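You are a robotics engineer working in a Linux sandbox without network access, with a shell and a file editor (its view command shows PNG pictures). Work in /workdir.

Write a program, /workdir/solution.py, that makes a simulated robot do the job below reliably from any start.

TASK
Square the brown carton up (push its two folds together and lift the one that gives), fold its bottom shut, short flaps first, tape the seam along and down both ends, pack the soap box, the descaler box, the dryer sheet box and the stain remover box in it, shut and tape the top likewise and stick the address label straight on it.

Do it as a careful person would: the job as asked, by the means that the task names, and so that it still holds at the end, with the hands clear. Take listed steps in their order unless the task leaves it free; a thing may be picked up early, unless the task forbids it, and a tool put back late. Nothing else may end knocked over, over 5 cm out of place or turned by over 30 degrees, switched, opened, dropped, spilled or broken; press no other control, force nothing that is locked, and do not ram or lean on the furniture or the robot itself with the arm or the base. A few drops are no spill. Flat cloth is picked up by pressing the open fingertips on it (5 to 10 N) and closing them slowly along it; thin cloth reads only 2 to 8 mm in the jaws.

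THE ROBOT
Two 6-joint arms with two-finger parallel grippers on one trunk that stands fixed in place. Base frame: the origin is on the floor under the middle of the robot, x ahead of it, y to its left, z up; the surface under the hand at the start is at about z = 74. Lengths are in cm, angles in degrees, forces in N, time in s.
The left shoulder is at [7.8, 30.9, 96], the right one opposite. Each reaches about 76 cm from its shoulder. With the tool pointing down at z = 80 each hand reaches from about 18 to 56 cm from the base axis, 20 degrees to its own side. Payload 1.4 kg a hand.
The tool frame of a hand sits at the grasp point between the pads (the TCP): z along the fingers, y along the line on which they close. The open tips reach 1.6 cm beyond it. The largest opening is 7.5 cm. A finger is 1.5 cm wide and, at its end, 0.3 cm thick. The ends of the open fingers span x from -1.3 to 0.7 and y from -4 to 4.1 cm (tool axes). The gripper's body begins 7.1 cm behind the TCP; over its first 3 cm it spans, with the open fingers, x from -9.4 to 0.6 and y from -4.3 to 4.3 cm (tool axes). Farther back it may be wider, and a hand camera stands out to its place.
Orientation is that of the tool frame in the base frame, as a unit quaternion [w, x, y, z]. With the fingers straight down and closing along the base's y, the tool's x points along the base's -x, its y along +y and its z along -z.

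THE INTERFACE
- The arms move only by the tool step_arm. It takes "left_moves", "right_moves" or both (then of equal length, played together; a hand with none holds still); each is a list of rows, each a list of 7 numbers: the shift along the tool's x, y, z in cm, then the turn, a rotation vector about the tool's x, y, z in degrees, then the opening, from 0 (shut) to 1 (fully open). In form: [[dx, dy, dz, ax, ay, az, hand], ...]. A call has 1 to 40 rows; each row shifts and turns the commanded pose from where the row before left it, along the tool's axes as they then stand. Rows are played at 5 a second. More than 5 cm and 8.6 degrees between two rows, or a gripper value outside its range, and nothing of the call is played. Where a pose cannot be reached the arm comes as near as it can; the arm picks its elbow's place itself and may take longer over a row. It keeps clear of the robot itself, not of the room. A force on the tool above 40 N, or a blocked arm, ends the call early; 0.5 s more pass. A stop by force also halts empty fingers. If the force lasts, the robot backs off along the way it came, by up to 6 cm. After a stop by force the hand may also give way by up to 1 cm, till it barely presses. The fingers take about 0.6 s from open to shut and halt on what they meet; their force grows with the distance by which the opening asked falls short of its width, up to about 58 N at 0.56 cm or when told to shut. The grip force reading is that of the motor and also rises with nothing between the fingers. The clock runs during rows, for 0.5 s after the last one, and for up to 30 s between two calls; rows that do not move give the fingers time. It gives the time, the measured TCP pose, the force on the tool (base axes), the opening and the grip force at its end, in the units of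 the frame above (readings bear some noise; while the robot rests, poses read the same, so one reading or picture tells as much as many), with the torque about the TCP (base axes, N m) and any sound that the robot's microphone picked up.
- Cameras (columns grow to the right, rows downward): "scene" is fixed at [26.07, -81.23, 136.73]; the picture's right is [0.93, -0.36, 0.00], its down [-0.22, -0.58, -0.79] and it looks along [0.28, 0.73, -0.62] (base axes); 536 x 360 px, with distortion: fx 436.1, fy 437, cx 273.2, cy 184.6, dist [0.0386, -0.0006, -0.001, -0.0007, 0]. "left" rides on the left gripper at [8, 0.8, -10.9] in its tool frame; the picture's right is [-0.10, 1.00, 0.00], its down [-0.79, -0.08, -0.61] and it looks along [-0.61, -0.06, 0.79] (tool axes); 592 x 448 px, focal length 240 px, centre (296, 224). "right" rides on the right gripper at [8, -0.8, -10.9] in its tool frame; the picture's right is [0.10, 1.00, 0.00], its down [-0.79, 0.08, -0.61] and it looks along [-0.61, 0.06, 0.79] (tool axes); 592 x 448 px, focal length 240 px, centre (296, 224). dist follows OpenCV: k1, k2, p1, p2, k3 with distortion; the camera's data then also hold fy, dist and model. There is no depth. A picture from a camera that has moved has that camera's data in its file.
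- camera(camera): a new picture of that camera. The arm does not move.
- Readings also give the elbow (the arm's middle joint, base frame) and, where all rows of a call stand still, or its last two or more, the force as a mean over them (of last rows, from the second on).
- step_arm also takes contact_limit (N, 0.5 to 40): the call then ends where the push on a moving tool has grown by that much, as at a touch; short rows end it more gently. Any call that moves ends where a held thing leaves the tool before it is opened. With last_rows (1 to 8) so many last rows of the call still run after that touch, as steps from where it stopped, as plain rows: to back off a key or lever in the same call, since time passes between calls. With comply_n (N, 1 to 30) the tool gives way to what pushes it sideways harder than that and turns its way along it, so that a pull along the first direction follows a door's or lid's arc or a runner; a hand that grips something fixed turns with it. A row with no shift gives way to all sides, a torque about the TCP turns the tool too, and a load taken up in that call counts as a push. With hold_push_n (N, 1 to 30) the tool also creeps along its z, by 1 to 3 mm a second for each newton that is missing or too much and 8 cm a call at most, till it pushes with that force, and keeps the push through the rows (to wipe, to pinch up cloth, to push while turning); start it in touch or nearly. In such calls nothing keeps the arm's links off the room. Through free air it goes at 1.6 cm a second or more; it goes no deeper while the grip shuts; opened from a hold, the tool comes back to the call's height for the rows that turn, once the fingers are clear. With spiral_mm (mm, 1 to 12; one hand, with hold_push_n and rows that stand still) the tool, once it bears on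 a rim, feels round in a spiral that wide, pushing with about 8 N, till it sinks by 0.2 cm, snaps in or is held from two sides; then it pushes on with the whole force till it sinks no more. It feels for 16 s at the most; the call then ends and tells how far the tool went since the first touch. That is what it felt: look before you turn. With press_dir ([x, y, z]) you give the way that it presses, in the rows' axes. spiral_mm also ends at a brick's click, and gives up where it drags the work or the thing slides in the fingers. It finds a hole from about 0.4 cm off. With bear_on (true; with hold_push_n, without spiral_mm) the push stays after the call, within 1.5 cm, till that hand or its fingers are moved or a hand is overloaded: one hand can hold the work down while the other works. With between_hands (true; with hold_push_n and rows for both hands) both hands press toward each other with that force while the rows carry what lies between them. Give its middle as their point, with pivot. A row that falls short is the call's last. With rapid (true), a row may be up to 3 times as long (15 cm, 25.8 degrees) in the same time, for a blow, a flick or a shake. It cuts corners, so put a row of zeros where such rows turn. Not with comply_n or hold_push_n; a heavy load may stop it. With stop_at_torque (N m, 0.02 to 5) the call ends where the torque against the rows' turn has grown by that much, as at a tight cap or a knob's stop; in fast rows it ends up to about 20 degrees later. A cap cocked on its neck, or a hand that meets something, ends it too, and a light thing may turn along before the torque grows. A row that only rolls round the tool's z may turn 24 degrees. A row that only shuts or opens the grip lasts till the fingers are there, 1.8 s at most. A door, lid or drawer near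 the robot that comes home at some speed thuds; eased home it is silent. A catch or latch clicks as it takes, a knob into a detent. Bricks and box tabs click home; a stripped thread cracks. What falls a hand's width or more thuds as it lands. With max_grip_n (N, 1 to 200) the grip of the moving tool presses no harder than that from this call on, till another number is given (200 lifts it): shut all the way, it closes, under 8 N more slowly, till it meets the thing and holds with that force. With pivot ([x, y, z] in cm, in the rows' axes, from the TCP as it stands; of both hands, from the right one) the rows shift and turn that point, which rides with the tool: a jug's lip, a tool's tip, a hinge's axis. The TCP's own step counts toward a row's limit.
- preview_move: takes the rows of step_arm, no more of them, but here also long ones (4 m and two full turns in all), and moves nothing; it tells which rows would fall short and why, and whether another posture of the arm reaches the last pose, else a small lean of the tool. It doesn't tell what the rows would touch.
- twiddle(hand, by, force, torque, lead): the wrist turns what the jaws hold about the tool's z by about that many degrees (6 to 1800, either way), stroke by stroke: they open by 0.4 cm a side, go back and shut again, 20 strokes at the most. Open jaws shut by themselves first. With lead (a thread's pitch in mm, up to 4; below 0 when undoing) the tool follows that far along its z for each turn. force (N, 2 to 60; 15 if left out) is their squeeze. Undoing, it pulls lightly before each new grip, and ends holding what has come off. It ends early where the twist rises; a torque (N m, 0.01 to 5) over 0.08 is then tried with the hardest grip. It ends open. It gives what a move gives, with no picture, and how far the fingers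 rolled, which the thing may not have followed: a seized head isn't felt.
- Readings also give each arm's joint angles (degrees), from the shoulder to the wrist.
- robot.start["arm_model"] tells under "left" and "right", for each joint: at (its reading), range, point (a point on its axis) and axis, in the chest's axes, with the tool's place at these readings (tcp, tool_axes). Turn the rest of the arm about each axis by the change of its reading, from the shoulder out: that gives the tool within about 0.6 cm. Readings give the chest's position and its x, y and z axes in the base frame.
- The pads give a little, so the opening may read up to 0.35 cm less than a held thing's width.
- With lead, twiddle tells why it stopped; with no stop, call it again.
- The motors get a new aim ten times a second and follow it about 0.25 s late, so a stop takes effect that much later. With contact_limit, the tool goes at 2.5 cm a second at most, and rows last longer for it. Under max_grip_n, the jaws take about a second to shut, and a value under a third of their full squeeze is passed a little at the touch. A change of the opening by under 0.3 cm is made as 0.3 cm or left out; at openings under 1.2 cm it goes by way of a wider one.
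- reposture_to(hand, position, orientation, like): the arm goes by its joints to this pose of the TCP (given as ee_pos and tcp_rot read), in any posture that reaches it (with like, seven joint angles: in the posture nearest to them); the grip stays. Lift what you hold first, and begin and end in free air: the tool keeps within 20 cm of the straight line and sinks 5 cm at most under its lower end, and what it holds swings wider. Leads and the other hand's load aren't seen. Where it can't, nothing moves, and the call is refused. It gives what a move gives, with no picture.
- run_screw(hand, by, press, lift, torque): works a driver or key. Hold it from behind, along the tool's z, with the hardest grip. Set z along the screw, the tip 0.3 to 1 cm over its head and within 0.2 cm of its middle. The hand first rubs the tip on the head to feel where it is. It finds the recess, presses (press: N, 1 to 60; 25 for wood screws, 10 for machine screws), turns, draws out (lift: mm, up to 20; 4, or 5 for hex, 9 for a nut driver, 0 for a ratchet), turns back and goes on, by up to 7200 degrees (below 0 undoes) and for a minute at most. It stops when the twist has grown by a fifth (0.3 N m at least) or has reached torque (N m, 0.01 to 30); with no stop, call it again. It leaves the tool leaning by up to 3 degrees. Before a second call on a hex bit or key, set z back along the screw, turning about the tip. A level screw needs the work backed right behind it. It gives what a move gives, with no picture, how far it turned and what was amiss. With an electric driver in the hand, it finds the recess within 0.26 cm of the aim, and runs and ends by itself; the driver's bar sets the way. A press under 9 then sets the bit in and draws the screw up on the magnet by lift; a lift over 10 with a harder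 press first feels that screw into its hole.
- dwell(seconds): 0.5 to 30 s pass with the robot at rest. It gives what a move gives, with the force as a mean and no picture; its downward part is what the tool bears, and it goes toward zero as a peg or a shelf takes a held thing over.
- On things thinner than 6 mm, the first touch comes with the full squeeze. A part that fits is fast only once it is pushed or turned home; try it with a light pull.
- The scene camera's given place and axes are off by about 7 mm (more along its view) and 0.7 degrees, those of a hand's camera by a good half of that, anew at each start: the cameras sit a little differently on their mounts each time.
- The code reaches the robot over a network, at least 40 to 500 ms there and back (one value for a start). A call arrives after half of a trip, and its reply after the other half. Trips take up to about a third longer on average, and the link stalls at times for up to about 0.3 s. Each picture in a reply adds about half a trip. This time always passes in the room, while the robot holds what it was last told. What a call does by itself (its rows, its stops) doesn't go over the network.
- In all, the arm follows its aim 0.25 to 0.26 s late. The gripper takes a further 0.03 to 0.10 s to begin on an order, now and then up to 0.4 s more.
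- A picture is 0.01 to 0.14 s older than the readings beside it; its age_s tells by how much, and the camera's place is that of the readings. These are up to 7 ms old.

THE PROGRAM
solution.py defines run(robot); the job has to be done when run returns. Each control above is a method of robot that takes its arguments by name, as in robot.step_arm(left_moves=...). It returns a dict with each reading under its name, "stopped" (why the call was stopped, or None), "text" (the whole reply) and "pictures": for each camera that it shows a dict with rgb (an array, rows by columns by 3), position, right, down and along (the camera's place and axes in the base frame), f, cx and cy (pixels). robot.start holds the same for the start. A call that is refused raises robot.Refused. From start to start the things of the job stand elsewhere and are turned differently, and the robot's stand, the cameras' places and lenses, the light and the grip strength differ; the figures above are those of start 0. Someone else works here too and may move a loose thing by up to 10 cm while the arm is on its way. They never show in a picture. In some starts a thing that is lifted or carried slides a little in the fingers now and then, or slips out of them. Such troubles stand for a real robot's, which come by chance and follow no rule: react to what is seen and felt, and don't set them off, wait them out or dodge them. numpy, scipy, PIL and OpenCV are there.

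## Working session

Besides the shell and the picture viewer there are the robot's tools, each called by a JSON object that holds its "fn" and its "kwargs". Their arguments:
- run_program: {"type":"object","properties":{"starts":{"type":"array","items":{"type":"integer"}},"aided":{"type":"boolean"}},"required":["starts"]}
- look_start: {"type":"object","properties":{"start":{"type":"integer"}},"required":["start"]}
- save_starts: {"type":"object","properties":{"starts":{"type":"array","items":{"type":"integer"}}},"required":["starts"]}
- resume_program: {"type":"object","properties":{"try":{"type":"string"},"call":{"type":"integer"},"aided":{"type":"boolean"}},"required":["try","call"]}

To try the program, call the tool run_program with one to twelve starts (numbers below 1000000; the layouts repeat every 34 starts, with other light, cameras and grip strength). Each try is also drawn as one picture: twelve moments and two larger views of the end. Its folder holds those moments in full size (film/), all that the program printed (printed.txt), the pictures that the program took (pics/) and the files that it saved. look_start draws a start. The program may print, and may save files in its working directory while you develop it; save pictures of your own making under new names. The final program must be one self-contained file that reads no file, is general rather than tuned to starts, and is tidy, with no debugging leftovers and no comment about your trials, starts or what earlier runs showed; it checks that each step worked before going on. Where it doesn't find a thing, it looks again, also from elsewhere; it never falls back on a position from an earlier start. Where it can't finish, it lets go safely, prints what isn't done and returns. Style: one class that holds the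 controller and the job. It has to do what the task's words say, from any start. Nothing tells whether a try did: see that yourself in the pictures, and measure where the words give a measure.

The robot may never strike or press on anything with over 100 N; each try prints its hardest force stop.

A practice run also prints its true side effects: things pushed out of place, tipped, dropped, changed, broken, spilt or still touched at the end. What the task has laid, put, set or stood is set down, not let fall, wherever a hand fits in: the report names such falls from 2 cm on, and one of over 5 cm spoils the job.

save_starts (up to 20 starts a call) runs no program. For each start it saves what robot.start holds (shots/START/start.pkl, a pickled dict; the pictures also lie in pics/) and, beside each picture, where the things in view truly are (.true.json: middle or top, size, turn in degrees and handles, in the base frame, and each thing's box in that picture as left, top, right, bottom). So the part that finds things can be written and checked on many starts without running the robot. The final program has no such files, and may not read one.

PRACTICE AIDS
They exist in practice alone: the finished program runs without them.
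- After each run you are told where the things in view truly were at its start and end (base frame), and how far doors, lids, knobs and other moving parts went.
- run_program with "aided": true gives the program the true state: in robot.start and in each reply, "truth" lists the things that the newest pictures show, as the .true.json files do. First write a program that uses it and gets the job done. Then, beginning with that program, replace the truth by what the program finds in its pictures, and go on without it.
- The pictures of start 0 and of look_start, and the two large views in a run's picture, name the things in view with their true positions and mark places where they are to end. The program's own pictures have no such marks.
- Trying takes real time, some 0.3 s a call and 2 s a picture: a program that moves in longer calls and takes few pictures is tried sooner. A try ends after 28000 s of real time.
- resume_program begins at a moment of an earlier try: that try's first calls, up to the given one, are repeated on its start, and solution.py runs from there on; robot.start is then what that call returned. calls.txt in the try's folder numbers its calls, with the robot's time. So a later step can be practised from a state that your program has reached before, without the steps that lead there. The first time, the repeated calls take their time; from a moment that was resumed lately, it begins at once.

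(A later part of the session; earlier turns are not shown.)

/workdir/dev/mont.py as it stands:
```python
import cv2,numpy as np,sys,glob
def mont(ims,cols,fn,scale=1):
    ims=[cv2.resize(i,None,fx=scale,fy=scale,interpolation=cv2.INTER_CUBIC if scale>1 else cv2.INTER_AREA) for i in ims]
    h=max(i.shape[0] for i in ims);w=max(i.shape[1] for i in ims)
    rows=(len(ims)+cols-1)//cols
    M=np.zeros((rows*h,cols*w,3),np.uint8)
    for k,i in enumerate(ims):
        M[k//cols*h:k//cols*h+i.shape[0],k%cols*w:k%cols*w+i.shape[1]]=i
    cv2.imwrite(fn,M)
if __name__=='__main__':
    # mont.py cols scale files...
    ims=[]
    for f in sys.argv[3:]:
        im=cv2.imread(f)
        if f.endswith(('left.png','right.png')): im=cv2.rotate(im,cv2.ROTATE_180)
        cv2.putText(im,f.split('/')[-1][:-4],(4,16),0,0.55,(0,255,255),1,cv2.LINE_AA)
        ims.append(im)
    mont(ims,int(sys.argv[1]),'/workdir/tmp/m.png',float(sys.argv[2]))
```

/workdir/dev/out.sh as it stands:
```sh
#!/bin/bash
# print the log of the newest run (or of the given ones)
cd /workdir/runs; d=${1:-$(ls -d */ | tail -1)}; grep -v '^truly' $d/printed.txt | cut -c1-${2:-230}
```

{"fn": "resume_program", "kwargs": {"try": "045_start3", "call": 106, "aided": true}}

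```text
start 3: the program ran to its end; ended at 337 s after 43 calls; force stops 0; side effects: none; picture: runs/054_start3/film.png
truly, at the start (base frame, cm): brown carton middle [42.4, -1.5, 74.2], turned -90.0 degrees; soap box middle [29.6, 16.2, 75.6], turned 169.0 degrees; brown carton inside top [37.9, -1.5, 81.8], turned -90.0 degrees; descaler box middle [44.7, 35.2, 76.1], turned 68.0 degrees; dryer sheet box middle [46.5, 22.9, 75.8], turned 116.0 degrees; stain remover box middle [57.9, 13.4, 75.8], turned -13.0 degrees; address label middle [56.9, 25.5, 81.5], turned -90.0 degrees; brown carton back bottom flap middle [33.5, -16.5, 75.1], turned to 0.0 degrees (shut 90.0, open 0.0); brown carton front bottom flap middle [33.5, -1.5, 74.2], turned to 0.0 degrees (shut 90.0, open 0.0); brown carton left bottom flap middle [33.9, 1.5, 74.8], turned to 0.0 degrees (shut 90.0, open 0.0); brown carton right bottom flap middle [33.9, -19.5, 74.4], turned to -0.0 degrees (shut 90.0, open 0.0); brown carton back wall middle [42.4, -16.5, 75.1], turned to 178.0 degrees (shut 90.0, open 0.0); brown carton left wall middle [42.4, 1.5, 74.8], turned to 2.0 degrees (shut 90.0, open 0.0); brown carton right wall middle [42.4, -19.5, 74.4], turned to 2.0 degrees (shut 90.0, open 0.0); brown carton back top flap middle [51.3, -16.5, 75.1], turned to 0.0 degrees (shut 90.0, open 0.0); brown carton front top flap middle [51.3, -1.5, 74.2], turned to 0.0 degrees (shut 90.0, open 0.0)
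truly, at the end (base frame, cm): brown carton middle [34.1, -9.8, 86.6], turned -62.0 degrees; stain remover box middle [58.2, 14.2, 75.8], turned -23.0 degrees; address label middle [56.9, 25.5, 81.5], turned -90.0 degrees; brown carton left wall middle [35.9, 3.3, 86.6], turned to 90.7 degrees (shut 90.0, open 0.0); brown carton left bottom flap middle [37.7, -0.1, 91.5], turned to 87.4 degrees (shut 90.0, open 0.0); red tape gun middle [43.9, -39.5, 76.9], turned 35.0 degrees; brown carton front bottom flap middle [35.1, -9.3, 95.4], turned to 16.6 degrees (shut 90.0, open 0.0); brown carton left top flap middle [35.9, 3.2, 78.2], turned to 0.9 degrees (shut 90.0, open 0.0); brown carton front top flap middle [34.1, -9.8, 77.8], turned to 0.3 degrees (shut 90.0, open 0.0); brown carton back bottom flap middle [45.1, -3.8, 94.3], turned to 47.2 degrees (shut 90.0, open 0.0); brown carton back wall middle [47.6, -2.5, 86.6], turned to 89.3 degrees (shut 90.0, open 0.0); brown carton right bottom flap middle [44.0, -12.3, 91.6], turned to 86.0 degrees (shut 90.0, open 0.0); brown carton right wall middle [45.8, -15.6, 86.6], turned to 90.7 degrees (shut 90.0, open 0.0); label feeder middle [59.5, 25.5, 77.7], turned -90.0 degrees
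truly, parts that move: brown carton back bottom flap turns from 90 (shut) to 0 (open) degrees: 0 at the start, 0 to 90.3 on the way, 47.2 at the end; brown carton front bottom flap turns from 90 (shut) to 0 (open) degrees: 0 at the start, 0 to 55.2 on the way, 16.6 at the end; brown carton left bottom flap turns from 90 (shut) to 0 (open) degrees: 0 at the start, 0 to 90 on the way, 87.4 at the end; brown carton right bottom flap turns from 90 (shut) to 0 (open) degrees: -0 at the start, -0 to 90 on the way, 86 at the end; brown carton back wall turns from 90 (shut) to 0 (open) degrees: 178 at the start, 89.3 to 178 on the way, 89.3 at the end; brown carton left wall turns from 90 (shut) to 0 (open) degrees: 2 at the start, 2 to 90.7 on the way, 90.7 at the end; brown carton right wall turns from 90 (shut) to 0 (open) degrees: 2 at the start, 2 to 90.7 on the way, 90.7 at the end; brown carton back top flap turns from 90 (shut) to 0 (open) degrees: 0 at the start, 0 to 1.5 on the way, 0.9 at the end
0.5  86.6] y127 uz-0 w-90 sk-0 bB36 fB44 lB86 
#127 tape_seam:663 L[ 40.2 -16.4  95.3] e16.8 F2 g3.28 C[ 42.  -21.1  86.6] y129 uz-0 w-90 sk0 bB64 fB55 {'stopped': 'stopped in row 26 (left hand): the arm was blocked (hand on something outside); the commanded pose is now the measured one', 'stopped in row 26 (left hand)': 'the arm was blocked (hand on
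   saw carton off [-0.2 -0.7  0. ] yaw 1.9 skew -0.2->0.1
#129 tape_seam:667 R[ 51.1 -29.8 104. ] e4.6 F6 g2.18 C[ 41.  -20.7  86.6] y127 uz0 w-90 sk1 bB64 fB54 
#130 tape_seam:668 R[ 47.9 -25.  109.8] e6.0 F4 g2.18 C[ 40.9 -20.7  86.6] y127 uz0 w-90 sk1 bB64 fB53 
#131 tape_seam:669 R[ 44.9 -22.4 109.6] e4.9 F10 g2.27 C[ 40.3 -20.7  86.8] y124 uz-1 w-90 sk-0 bB65 fB52 
#132 tape_seam:671 L[ 41.2 -10.9  95.2] e1.9 F10 g0.00 C[41.6 -7.7 87.4] y105 uz-0 w-101 sk0 bB54 fB40 
#133 tape_seam:673 L[ 39.8 -10.1  90.7] e5.2 F15 g0.00 C[41.9 -7.  86.6] y108 uz-0 w-90 sk1 fB48 
#134 tape_seam:674 R[ 29.9  -3.2 105.4] e1.7 F6 g2.18 C[41.9 -7.  86.6] y108 uz-0 w-90 sk1 fB48 
#135 tape_seam:675 R[ 29.1  -2.2 106.9] e1.2 F4 g2.18 C[41.9 -7.  86.6] y108 uz-0 w-90 sk1 fB48 
#136 tape_seam:676 R[ 29.2  -2.7 104.2] e1.3 F3 g2.18 C[41.9 -7.  86.6] y108 uz-0 w-90 sk1 fB48 
#137 tape_seam:677 R[ 29.   -2.7 102.1] e1.4 F5 g2.18 C[41.9 -7.  86.6] y108 uz-0 w-90 sk1 fB48 
#138 tape_seam:678 R[ 24.2   4.7 105.4] e1.0 F5 g2.18 C[41.9 -7.  86.6] y108 uz-0 w-90 sk1 fB48 
#139 tape_seam:679 R[ 33.5  -6.  114.2] e2.3 F4 g2.18 C[41.9 -7.  86.6] y108 uz-0 w-90 sk1 fB48 
#140 tape_seam:680 L[41.4 -5.  95.4] e2.0 F3 g0.00 C[42.7 -3.6 86.6] y108 uz0 w-90 sk1 bB54 fB46 
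#141 travel:283/put_gun_down:641/tape_seam:681 R[ 56.5 -42.8 125.5] e9.7 F8 g2.18 C[42.7 -3.6 86.6] y108 uz0 w-90 sk1 bB54 fB46 
#142 travel:283/put_gun_down:641/tape_seam:681 R[ 42.5 -44.1  84.7] e6.2 F4 g2.18 C[42.7 -3.6 86.6] y108 uz0 w-90 sk1 bB54 fB46 
#143 put_gun_down:642/tape_seam:681 R[ 42.4 -43.7  75.9] e5.7 F1 g2.18 C[42.7 -3.6 86.6] y108 uz0 w-90 sk1 bB54 fB46 
#144 put_gun_down:643/tape_seam:681 R[ 42.5 -43.8  74.8] e3.4 F10 g2.18 C[42.7 -3.6 86.6] y108 uz0 w-90 sk1 bB54 fB46 
#145 grip:214/release_gun:596/put_gun_down:646/tape_seam:681 R[ 41.2 -42.6  74.5] e5.0 F12 g7.43 C[42.8 -3.6 86.6] y109 uz0 w-90 sk1 bB53 fB46 
#146 release_gun:597/put_gun_down:646/tape_seam:681 R[ 34.5 -43.5  82.1] e4.5 F2 g7.48 C[42.8 -3.6 86.6] y108 uz0 w-90 sk1 bB53 fB46 
CKPT end call 146
#147 travel:283 L[24.7  0.6 91.1] e1.7 F1 g7.50 C[40.8 -6.2 86.6] y118 uz0 w-90 sk-1 bB47 fB17 rB86
```

```bash
cd /workdir; dev/out.sh | head -36;  python dev/mont.py 2 1.3 runs/054_start3/pics/*scene.png
```

```text
CKPT turn_for_taping call 106
== turn_for_taping
#107 travel:283/turn_for_taping:563 R[ 35.2 -39.9  99. ] e0.2 F1 g7.50 C[ 41.  -16.9  86.7] y91 uz0 w-90 sk-0 bB37 fB44 lB86 
#108 turn_for_taping:570 L[ 42.  -11.6  95. ] e0.1 F1 g0.27 C[ 42.2 -20.4  86.6] y127 uz0 w-90 sk-0 bB39 fB44 lB86 
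#109 grip:214/turn_for_taping:571 L[ 42.1 -11.6  95. ] e0.1 F1 g2.95 C[ 42.2 -20.4  86.6] y127 uz0 w-90 sk-0 bB36 fB44 lB86 
#110 turn_for_taping:572 L[35.8 -2.2 99.3] e0.2 F2 g2.95 C[ 42.2 -20.4  86.6] y127 uz0 w-90 sk-0 bB36 fB44 lB86 
   saw carton off [ 0.2 -0.4  0. ] yaw -0.9 skew 0.0->-0.2
CKPT tape_seam call 111
== tape_seam
#112 travel:283/grasp_gun:587/turn_gun:601/take_gun:628/tape_seam R[ 37.1 -44.5  83.5] e0.6 F4 g7.50 C[ 42.2 -20.5  86.6] y127 uz-0 w-90 sk-0 bB36 fB44 lB86 
   saw gun off [0. 0. 0.] 0.0
#114 grasp_gun:590/turn_gun:601/take_gun:628/tape_seam:650 R[ 42.2 -43.5  75. ] e0.2 F2 g7.50 C[ 42.2 -20.5  86.6] y127 uz-0 w-90 sk-0 bB36 fB44 lB86 
#115 grip:214/grasp_gun:591/turn_gun:601/take_gun:628/tape_seam:6 R[ 42.4 -43.6  75.1] e0.2 F2 g2.18 C[ 42.2 -20.5  86.6] y127 uz-0 w-90 sk-0 bB36 fB44 lB86 
#116 turn_gun:610/take_gun:628/tape_seam:650 R[ 44.8 -46.2  75.1] e0.3 F2 g2.18 C[ 42.2 -20.5  86.6] y127 uz-0 w-90 sk-0 bB36 fB44 lB86 
#117 grip:214/release_gun:596/turn_gun:611/take_gun:628/tape_seam R[ 44.8 -46.   75.1] e0.3 F1 g7.48 C[ 42.2 -20.5  86.6] y127 uz-0 w-90 sk-0 bB36 fB44 lB86 
#118 release_gun:597/turn_gun:611/take_gun:628/tape_seam:650 R[ 40.7 -49.6  82.7] e0.6 F1 g7.48 C[ 42.2 -20.5  86.6] y127 uz-0 w-90 sk-0 bB36 fB44 lB86 
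#119 travel:283/grasp_gun:587/take_gun:629/tape_seam:650 R[ 43.2 -47.3  84.6] e0.3 F3 g7.48 C[ 42.2 -20.5  86.6] y127 uz-0 w-90 sk-0 bB36 fB44 lB86 
   saw gun off [0.  0.1 0. ] -1.0
#121 grasp_gun:590/take_gun:629/tape_seam:650 R[ 46.  -45.   75.2] e0.3 F1 g7.48 C[ 42.2 -20.5  86.6] y127 uz-0 w-90 sk-0 bB36 fB44 lB86 
#122 grip:214/grasp_gun:591/take_gun:629/tape_seam:650 R[ 45.9 -44.9  74.9] e0.1 F1 g2.20 C[ 42.2 -20.5  86.6] y127 uz-0 w-90 sk-0 bB36 fB44 lB86 
#123 take_gun:634/tape_seam:650 R[ 46.  -44.8  86.8] e2.4 F5 g2.18 C[ 42.2 -20.5  86.6] y127 uz-0 w-90 sk-0 bB36 fB44 lB86 
#124 travel:283/tape_seam:660 R[ 54.3 -37.8 104.6] e3.3 F5 g2.18 C[ 42.2 -20.5  86.6] y127 uz-0 w-90 sk-0 bB36 fB44 lB86 
#125 travel:283/tape_seam:660 R[ 54.4 -33.  106.2] e3.6 F4 g2.18 C[ 42.2 -20.5  86.6] y127 uz-0 w-90 sk-0 bB36 fB44 lB86 
#126 travel:283/tape_seam:662 L[ 37.4 -13.9 101.5] e0.2 F4 g7.50 C[ 42.2 -20.5  86.6] y127 uz-0 w-90 sk-0 bB36 fB44 lB86 
#127 tape_seam:663 L[ 40.2 -16.4  95.3] e16.8 F2 g3.28 C[ 42.  -21.1  86.6] y129 uz-0 w-90 sk0 bB64 fB55 {'stopped': 'stopped in row 26 (left hand): the arm was blocked (hand on something outside); the commanded pose is now the me
   saw carton off [-0.2 -0.7  0. ] yaw 1.9 skew -0.2->0.1
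#129 tape_seam:667 R[ 51.1 -29.8 104. ] e4.6 F6 g2.18 C[ 41.  -20.7  86.6] y127 uz0 w-90 sk1 bB64 fB54 
#130 tape_seam:668 R[ 47.9 -25.  109.8] e6.0 F4 g2.18 C[ 40.9 -20.7  86.6] y127 uz0 w-90 sk1 bB64 fB53 
#131 tape_seam:669 R[ 44.9 -22.4 109.6] e4.9 F10 g2.27 C[ 40.3 -20.7  86.8] y124 uz-1 w-90 sk-0 bB65 fB52 
#132 tape_seam:671 L[ 41.2 -10.9  95.2] e1.9 F10 g0.00 C[41.6 -7.7 87.4] y105 uz-0 w-101 sk0 bB54 fB40 
#133 tape_seam:673 L[ 39.8 -10.1  90.7] e5.2 F15 g0.00 C[41.9 -7.  86.6] y108 uz-0 w-90 sk1 fB48 
#134 tape_seam:674 R[ 29.9  -3.2 105.4] e1.7 F6 g2.18 C[41.9 -7.  86.6] y108 uz-0 w-90 sk1 fB48 
#135 tape_seam:675 R[ 29.1  -2.2 106.9] e1.2 F4 g2.18 C[41.9 -7.  86.6] y108 uz-0 w-90 sk1 fB48 
#136 tape_seam:676 R[ 29.2  -2.7 104.2] e1.3 F3 g2.18 C[41.9 -7.  86.6] y108 uz-0 w-90 sk1 fB48 
#137 tape_seam:677 R[ 29.   -2.7 102.1] e1.4 F5 g2.18 C[41.9 -7.  86.6] y108 uz-0 w-90 sk1 fB48 
#138 tape_seam:678 R[ 24.2   4.7 105.4] e1.0 F5 g2.18 C[41.9 -7.  86.6] y108 uz-0 w-90 sk1 fB48 
```

View /workdir/tmp/m.png

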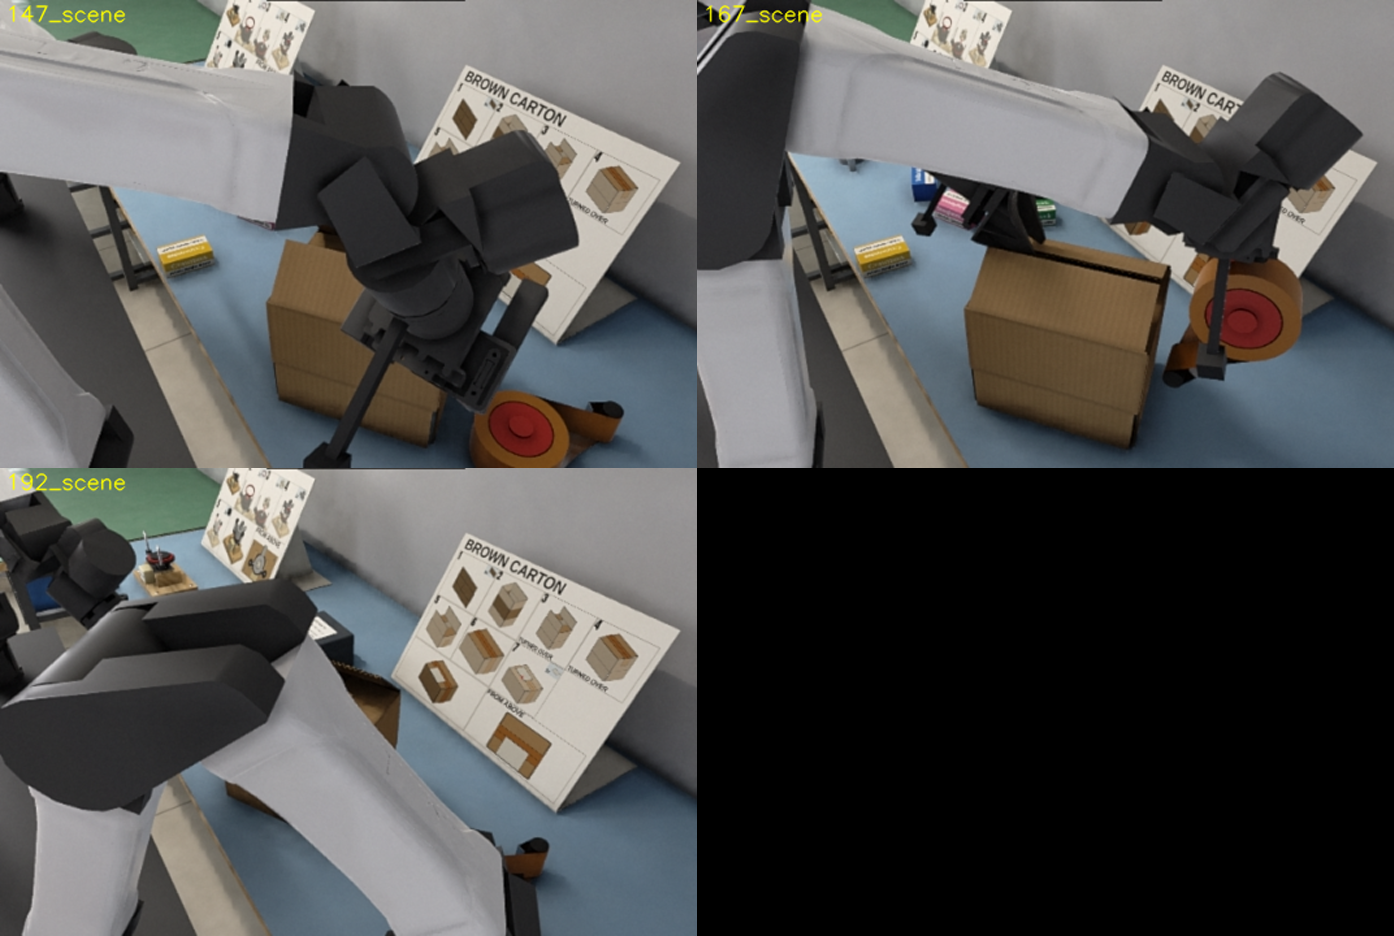

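```bash
cd /workdir; ls; wc -l src/*.py dev/*.py; cat solution.py
```

```text
dev
pics
runs
shots
solution.py
src
start0
tmp
tools_mont.py
   123 src/a_base.py
    25 src/b_things.py
   136 src/c_control.py
   397 src/e_job.py
     3 dev/build.py
   189 dev/ctl.py
    23 dev/ctl0.py
    19 dev/dry.py
    22 dev/exp_flaps.py
    40 dev/exp_tape1.py
    25 dev/exp_tape2.py
    26 dev/exp_tape3.py
    33 dev/fast.py
    42 dev/fitcol.py
    26 dev/flipkin.py
    35 dev/hand.py
   127 dev/harness.py
   681 dev/job.py
    62 dev/kin.py
     5 dev/mock.py
    18 dev/mont.py
    37 dev/tapekin.py
    47 dev/viz.py
  2141 total
import sys; sys.path.insert(0,'/workdir/dev')
from harness import *
def run(robot):
    p=Dev(robot); d=pickle.load(open('/workdir/runs/045_start3/k106.pkl','rb'))
    p.aim=d['aim']; p.robot.n=106; p.spot=(41,-20); p.pictures=True
    if p.robot.mock: p.reading=d['r']
    p.set_carton(vec(40.6,-16.5,86.6),rot(Z,89),0,(86,86,36,44),OPEN)
    t=d['T']['red tape gun']; p.set_gun(t['handles'][0],t['yaw'])
    p.obstacles['board']=(vec(78.8,-9,87),np.eye(3),vec(9.6,21,13))
    stages(p,['turn_for_taping','tape_seam'])
    p.travel(LEFT,p.at(26,0,0),p.axes@down(180,50),1); p.shoot('left','scene')
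```

```bash
cd /workdir; cat src/a_base.py src/b_things.py src/c_control.py
```

```text
"""Set up a flat carton, tape its bottom, pack four boxes, tape its top and label it.

Lengths are in cm, angles in degrees and forces in N, all in the base frame.
"""
import cv2
import numpy as np
from scipy.optimize import least_squares
from scipy.spatial.transform import Rotation

X, Y, Z = np.eye(3)
ZERO = np.zeros(3)
LEFT, RIGHT = 'left', 'right'
OTHER = {LEFT: RIGHT, RIGHT: LEFT}
TABLE = 74.0


def vec(*values):
    return np.array(values, float)


def norm(v):
    return np.linalg.norm(v, axis=-1)


def sin(deg):
    return np.sin(np.radians(deg))


def cos(deg):
    return np.cos(np.radians(deg))


def heading(v):
    return np.degrees(np.arctan2(v[1], v[0]))


def wrap(deg, period=360):
    return (deg + period / 2) % period - period / 2


def spin(rotvec):
    return cv2.Rodrigues(np.radians(np.asarray(rotvec, float)))[0]


def rot(axis, deg):
    return spin(axis * deg)


def turn_between(a, b):
    """Rotation vector from a to b, in the axes of a."""
    return np.degrees(Rotation.from_matrix(a.T @ b).as_rotvec())


def down(yaw=0, tilt=0, roll=0):
    """Tool pointing down, tilted towards the heading yaw; without roll the camera is behind."""
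    return rot(Z, yaw) @ rot(Y, 180 - tilt) @ rot(Z, roll)


# The arms. Joints: yaw, shoulder, elbow, wrist pitch, wrist swing, roll.
MOUNT = {LEFT: vec(6, 30, 96), RIGHT: vec(6, -30, 96)}
UPPER_ARM, FOREARM, ELBOW_OFFSET, WRIST = 26.4, 24.5, 6.0, 7.4
FLANGE = vec(4.4, 0, 16.62)
LOWEST, HIGHEST = vec(-148, -88, 25, -88, -88, -118), vec(148, 118, 175, 88, 88, 118)
STIFFNESS = vec(80, 80, 80, 10, 10, 10) * 100  # N cm per radian
TIP = vec(-0.3, 0, 1.6)
FINGER_BALLS = vec((-0.3, 0.2, 0.7, 1), (-0.9, 0.5, -1.5, 1.5), (-1.8, 0.9, -4, 2.3))
HAND_BALLS = vec((-2, 2.2, -8.3, 2.7), (-2, -2.2, -8.3, 2.7), (-7, 2.2, -8.3, 2.7), (-7, -2.2, -8.3, 2.7),
                 (-4.4, 0, -12.5, 3.5), (-4.4, 0, -16.6, 4), (1, 0, -11.6, 1.6), (4.5, 0, -11.6, 1.6),
                 (8.6, 0, -11.7, 2.4))
LINK_RADII = vec(4, 4, 3.3, 3.3, 3.5, 4.5, 4, 4)
TRUNK = [(vec(0, 0, 88.3), np.eye(3), vec(15.3, 40, 1.2))]


def forward(hand, joints):
    """TCP position, tool axes and points along the links, for one posture or many."""
    q = np.moveaxis(np.asarray(joints, float), -1, 0)

    def ray(a):
        return np.stack([sin(a) * cos(q[0]), sin(a) * sin(q[0]), cos(a) + 0 * q[0]], -1)

    fore, pitch = q[1] + q[2], q[1] + q[2] + q[3]
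    shoulder = MOUNT[hand] + 2 * ray(90)
    elbow = shoulder + UPPER_ARM * ray(q[1])
    wrist = elbow + FOREARM * ray(fore) + ELBOW_OFFSET * ray(fore - 90)
    axes = (Rotation.from_euler('ZYX', np.stack([q[0], pitch, q[4]], -1), degrees=True)
            * Rotation.from_rotvec(q[5][..., None] * Z, degrees=True)).as_matrix()
    links = ([wrist + 3.7 * ray(pitch)] + [wrist - d * ray(fore) for d in (0, 7, 14, 21)]
             + [shoulder + t * (elbow - shoulder) for t in (1, 0.7, 0.4)])
    return wrist + WRIST * ray(pitch) + axes @ FLANGE, axes, np.stack(links, -2)


def inverse(hand, tcp, axes):
    """Joint angles for a TCP pose, and how far they stay inside their limits."""
    w = tcp - axes @ FLANGE - MOUNT[hand]
    yaw = heading(w)
    m = rot(Z, -yaw) @ axes
    pitch = (heading((m[2, 2], m[0, 2])) + 90) % 360 - 90
    out, up = np.hypot(w[0], w[1]) - 2 - WRIST * sin(pitch), w[2] - WRIST * cos(pitch)
    span, lower = np.hypot(out, up), np.hypot(FOREARM, ELBOW_OFFSET)
    bend = np.degrees(np.arccos(np.clip((span**2 - UPPER_ARM**2 - lower**2) / (2 * UPPER_ARM * lower), -1, 1)))
    shoulder = heading((up, out)) - heading((UPPER_ARM + lower * cos(bend), lower * sin(bend)))
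    elbow = bend + heading((FOREARM, ELBOW_OFFSET))
    q = vec(yaw, shoulder, elbow, pitch - shoulder - elbow,
            -np.degrees(np.arcsin(np.clip(m[1, 2], -1, 1))), heading((m[1, 1], m[1, 0])))
    return q, min((q - LOWEST).min(), (HIGHEST - q).min()) - 5 * max(0, span - UPPER_ARM - lower)


def pushing(hand, p, axes, force, moment=ZERO, point=TIP, max_lag=30):
    """Aim at which the soft arm, with its point held at p, exerts this force and moment (N cm)."""
    q = inverse(hand, p - axes @ point, axes)[0]
    tcp, r, _ = forward(hand, np.vstack([q, q + np.degrees(1e-4) * np.eye(6)]))
    at = tcp + r @ point
    torque = ((at[1:] - at[0]) @ force + Rotation.from_matrix(r[1:] @ r[0].T).as_rotvec() @ moment) / 1e-4
    lag = np.degrees(torque / STIFFNESS)
    tcp, r, _ = forward(hand, q + lag * min(1, max_lag / max(np.abs(lag).max(), 1e-6)))
    return tcp + r @ point, r


def box_distance(points, box):
    centre, axes, half = box
    d = np.abs((points - centre) @ axes) - half
    return norm(np.maximum(d, 0)) + np.minimum(d.max(-1), 0)


# The carton: u along its long side, v along its short side, w along the tube.
HALF_LONG, HALF_SHORT, HALF_HIGH, FLAP = 10.65, 7.6, 5.05, 7.4
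SHORT_HINGE, LID = 4.7, 0.6  # short flaps' hinges above the middle; shut flaps' top above those hinges
OPEN, SHUT = (0, 0, 0, 0), (90, 90, 90, 90)  # flap angles: left, right, far, near
FOLD_YAW, TAPE_YAW = 90, 128

BOXES = {'soap box': vec(8.2, 5.0, 3.2), 'descaler box': vec(8.0, 4.8, 4.2),
         'dryer sheet box': vec(8.5, 5.2, 3.6), 'stain remover box': vec(7.5, 4.0, 3.6)}

# The tape gun, from a point on its handle: x towards the head, z up while it lies.
ROLLER, ROLL, GUN_MIDDLE, GUN_MASS_CENTRE = vec(23.5, -3.3, 0), vec(13.2, 2.55, 0), vec(9.4, 1.75, 0), vec(12, 1, 0)
GUN_WEIGHT, GUN_HEIGHT = 4.5, 2.9
GUN_BALLS = vec((-5, 0, 0, 2), (-1, 0, 0, 2), (6, 0, 0, 2), (*ROLL, 5.8), (19, -1, 0, 3), (*ROLLER, 2.7))
GUN_GRIP = (vec(5.5, 0, -2), down(0, 20, 180))
GUN_TURNING_GRIP = (vec(4, 0, -2), down(0, 35))

LABEL = vec(7.6, 11.4, 0.1)
LABEL_HEIGHT = 7.5


def working_gun(yaw, lean):
    """Axes of the gun standing on its roller, its handle leaning towards the heading yaw."""
    return rot(Z, yaw) @ rot(Y, lean) @ np.column_stack([-Z, -X, Y])


class Packer:
    def __init__(self, robot):
        self.robot = robot
        self.reading = robot.start
        self.aim = {hand: (*self.pose(hand), 1.0) for hand in OTHER}
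        self.load = {hand: np.zeros((0, 4)) for hand in OTHER}  # balls round what a hand holds
        self.obstacles = {}
        self.sounds = ''
        self.random = np.random.default_rng(0)

    # ------------------------------------------------------------------ moving

    def pose(self, hand):
        w, x, y, z = self.reading[hand + '_tcp_rot']
        return vec(*self.reading[hand + '_ee_pos']), Rotation.from_quat([x, y, z, w]).as_matrix()

    def tip(self, hand, point=TIP):
        tcp, axes = self.pose(hand)
        return tcp + axes @ point

    def gap(self, hand):
        return self.reading[hand + '_finger_gap']

    def force(self, hand):
        return vec(*self.reading[hand + '_force'])

    def play(self, paths, **options):
        """Play lists of (tcp, axes, opening), one entry a row. False if the robot ended early."""
        for first in range(0, len(next(iter(paths.values()))), 40):
            rows = {}
            for hand, path in paths.items():
                poses = [self.aim[hand]] + path[first:first + 40]
                rows[hand + '_moves'] = [np.r_[a[1].T @ (b[0] - a[0]), turn_between(a[1], b[1]),
                                               np.clip(b[2], 0, 1)].tolist() for a, b in zip(poses, poses[1:])]
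                self.aim[hand] = poses[-1]
            self.reading = self.robot.step_arm(**rows, **options)
            self.sounds += ' ' + str(self.reading.get('heard', ''))
            if self.reading['stopped'] or any('out of reach' in key for key in self.reading):
                for hand in paths:
                    self.aim[hand] = (*self.pose(hand), self.aim[hand][2])
                return False
        return True

    def move(self, left=None, right=None, step=3, turn=7, wait=0, point=TIP, **options):
        """Straight moves through waypoints (place of the point, axes, opening); None keeps a part."""
        ways = {hand: way if isinstance(way, list) else [way]
                for hand, way in ((LEFT, left), (RIGHT, right)) if way is not None}
        paths = {hand: [] for hand in ways}
        last = {hand: (self.aim[hand][0] + self.aim[hand][1] @ point, *self.aim[hand][1:]) for hand in ways}
        for index in range(max(map(len, ways.values()))):
            goal = {hand: [old if new is None else new
                           for new, old in zip((*way[min(index, len(way) - 1)], None, None), last[hand])]
                    for hand, way in ways.items()}
            turns = {hand: turn_between(last[hand][1], goal[hand][1]) for hand in ways}
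            count = max(max(norm(goal[hand][0] - last[hand][0]) / step, norm(turns[hand]) / turn, 1) for hand in ways)
            for hand in ways:
                (p0, r0, g0), (p1, _, g1) = last[hand], goal[hand]
                for t in np.linspace(0, 1, int(np.ceil(count - 1e-6)) + 1)[1:]:
                    axes = r0 @ spin(turns[hand] * t)
                    paths[hand].append((p0 + (p1 - p0) * t - axes @ point, axes, g0 + (g1 - g0) * t))
            last = goal
        return self.play({hand: path + path[-1:] * wait for hand, path in paths.items()}, **options)

    def grip(self, hand, opening, **options):
        return self.move(**{hand: (None, None, opening)}, wait=2, **options)

    def balls(self, hand, joints, opening):
        """Centres and radii of balls that cover the arm, the hand and its load."""
        fingers = FINGER_BALLS + vec(0, 3.75 * opening, 0, 0)
        tool = np.vstack([fingers, fingers * vec(1, -1, 1, 1), HAND_BALLS, self.load[hand]])
        tcp, axes, links = forward(hand, joints)
        centres = tcp[..., None, :] + tool[:, :3] @ np.swapaxes(axes, -1, -2)
        return np.concatenate([centres, links], -2), np.r_[tool[:, 3], LINK_RADII]

    def joints(self, hand):
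        return inverse(hand, *self.aim[hand][:2])[0]

    def clearance(self, hand, joints, opening, ignore=()):
        """Distance of the arm in these postures from everything known."""
        centres, radii = self.balls(hand, joints, opening)
        other, other_radii = self.balls(OTHER[hand], self.joints(OTHER[hand]), self.aim[OTHER[hand]][2])
        flat = centres.reshape(-1, 3)
        squares = (flat**2).sum(1)[:, None] + (other**2).sum(1) - 2 * flat @ other.T
        room = (np.sqrt(np.maximum(squares, 0)) - other_radii).min(1).reshape(centres.shape[:-1]) - 1.5
        if 'table' not in ignore:
            room = np.minimum(room, centres[..., 2] - TABLE)
        for box in TRUNK + [box for name, box in self.obstacles.items() if name not in ignore]:
            room = np.minimum(room, box_distance(centres, box))
        return (room - radii).min(-1)

    def route(self, hand, goal, opening):
        """Joint corners of a short way to the goal posture that keeps clear of things, or None."""
        start = self.joints(hand)
        weight = vec(1, 1, 1, 0.5, 0.4, 0.25)
        allowed = min(1.5, self.clearance(hand, np.array([start, goal]), opening).min() - 0.4)

        def rate(vias):
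            ends = np.broadcast_to([start, goal], (len(vias), 2, 6))
            corners = np.concatenate([ends[:, :1], vias, ends[:, 1:]], 1)
            legs = np.diff(corners, axis=1)
            lengths = norm(legs * weight)
            samples = corners[:, :-1, None] + legs[:, :, None] * np.linspace(0, 1, 13)[1:, None]
            room = self.clearance(hand, samples.reshape(-1, 6), opening).reshape(samples.shape[:3])
            nearness = (np.maximum(3.5 - room, 0).mean(2) * lengths).sum(1)
            worst = room.min((1, 2))
            return lengths.sum(1) + 3 * nearness + 150 * np.maximum(allowed - worst, 0), worst

        best = start + (goal - start) * vec(0.25, 0.5, 0.75)[:, None]
        (cost,), (worst,) = rate(best[None])
        for attempt in range(24):
            if worst > 3 or (attempt >= 8 and worst >= allowed):
                break
            spread = (20, 14, 10, 7, 5, 12, 4, 3)[attempt % 8] / weight
            noise = self.random.normal(size=(50, 3, 6)) * 0.5 + self.random.normal(size=(50, 1, 6)) * 0.7
            vias = np.clip(best + noise * spread * self.random.random((50, 3, 1)), LOWEST + 5, HIGHEST - 5)
            costs, worsts = rate(vias)
            i = costs.argmin()
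            if costs[i] < cost:
                best, cost, worst = vias[i], costs[i], worsts[i]
        return np.vstack([start, best, goal]) if worst >= allowed else None

    def travel(self, hand, p, axes, opening=None, point=TIP, speed=1.0):
        """Go through free air to a pose, round whatever is in the way."""
        opening = self.aim[hand][2] if opening is None else opening
        goal, margin = inverse(hand, p - axes @ point, axes)
        corners = self.route(hand, goal, max(opening, self.aim[hand][2])) if margin > 0 else None
        if corners is None:
            raise RuntimeError(f'the {hand} arm has no clear way to {np.round(p)}')
        fine = np.vstack([np.linspace(a, b, 60)[1:] for a, b in zip(corners, corners[1:])])
        tcp, r, _ = forward(hand, np.vstack([corners[0], fine]))
        turned = np.degrees(Rotation.from_matrix(np.swapaxes(r[:-1], 1, 2) @ r[1:]).magnitude())
        rows = np.cumsum(np.maximum(norm(np.diff(tcp, axis=0)) / 3.8, turned / 7) / speed + 1e-6)
        picks = np.searchsorted(rows, np.linspace(0, rows[-1], int(rows[-1]) + 2)[1:] - 1e-9) + 1
        if not self.play({hand: [(tcp[i], r[i], opening) for i in picks]}):
            raise RuntimeError(f'the {hand} arm was stopped on its way')
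```

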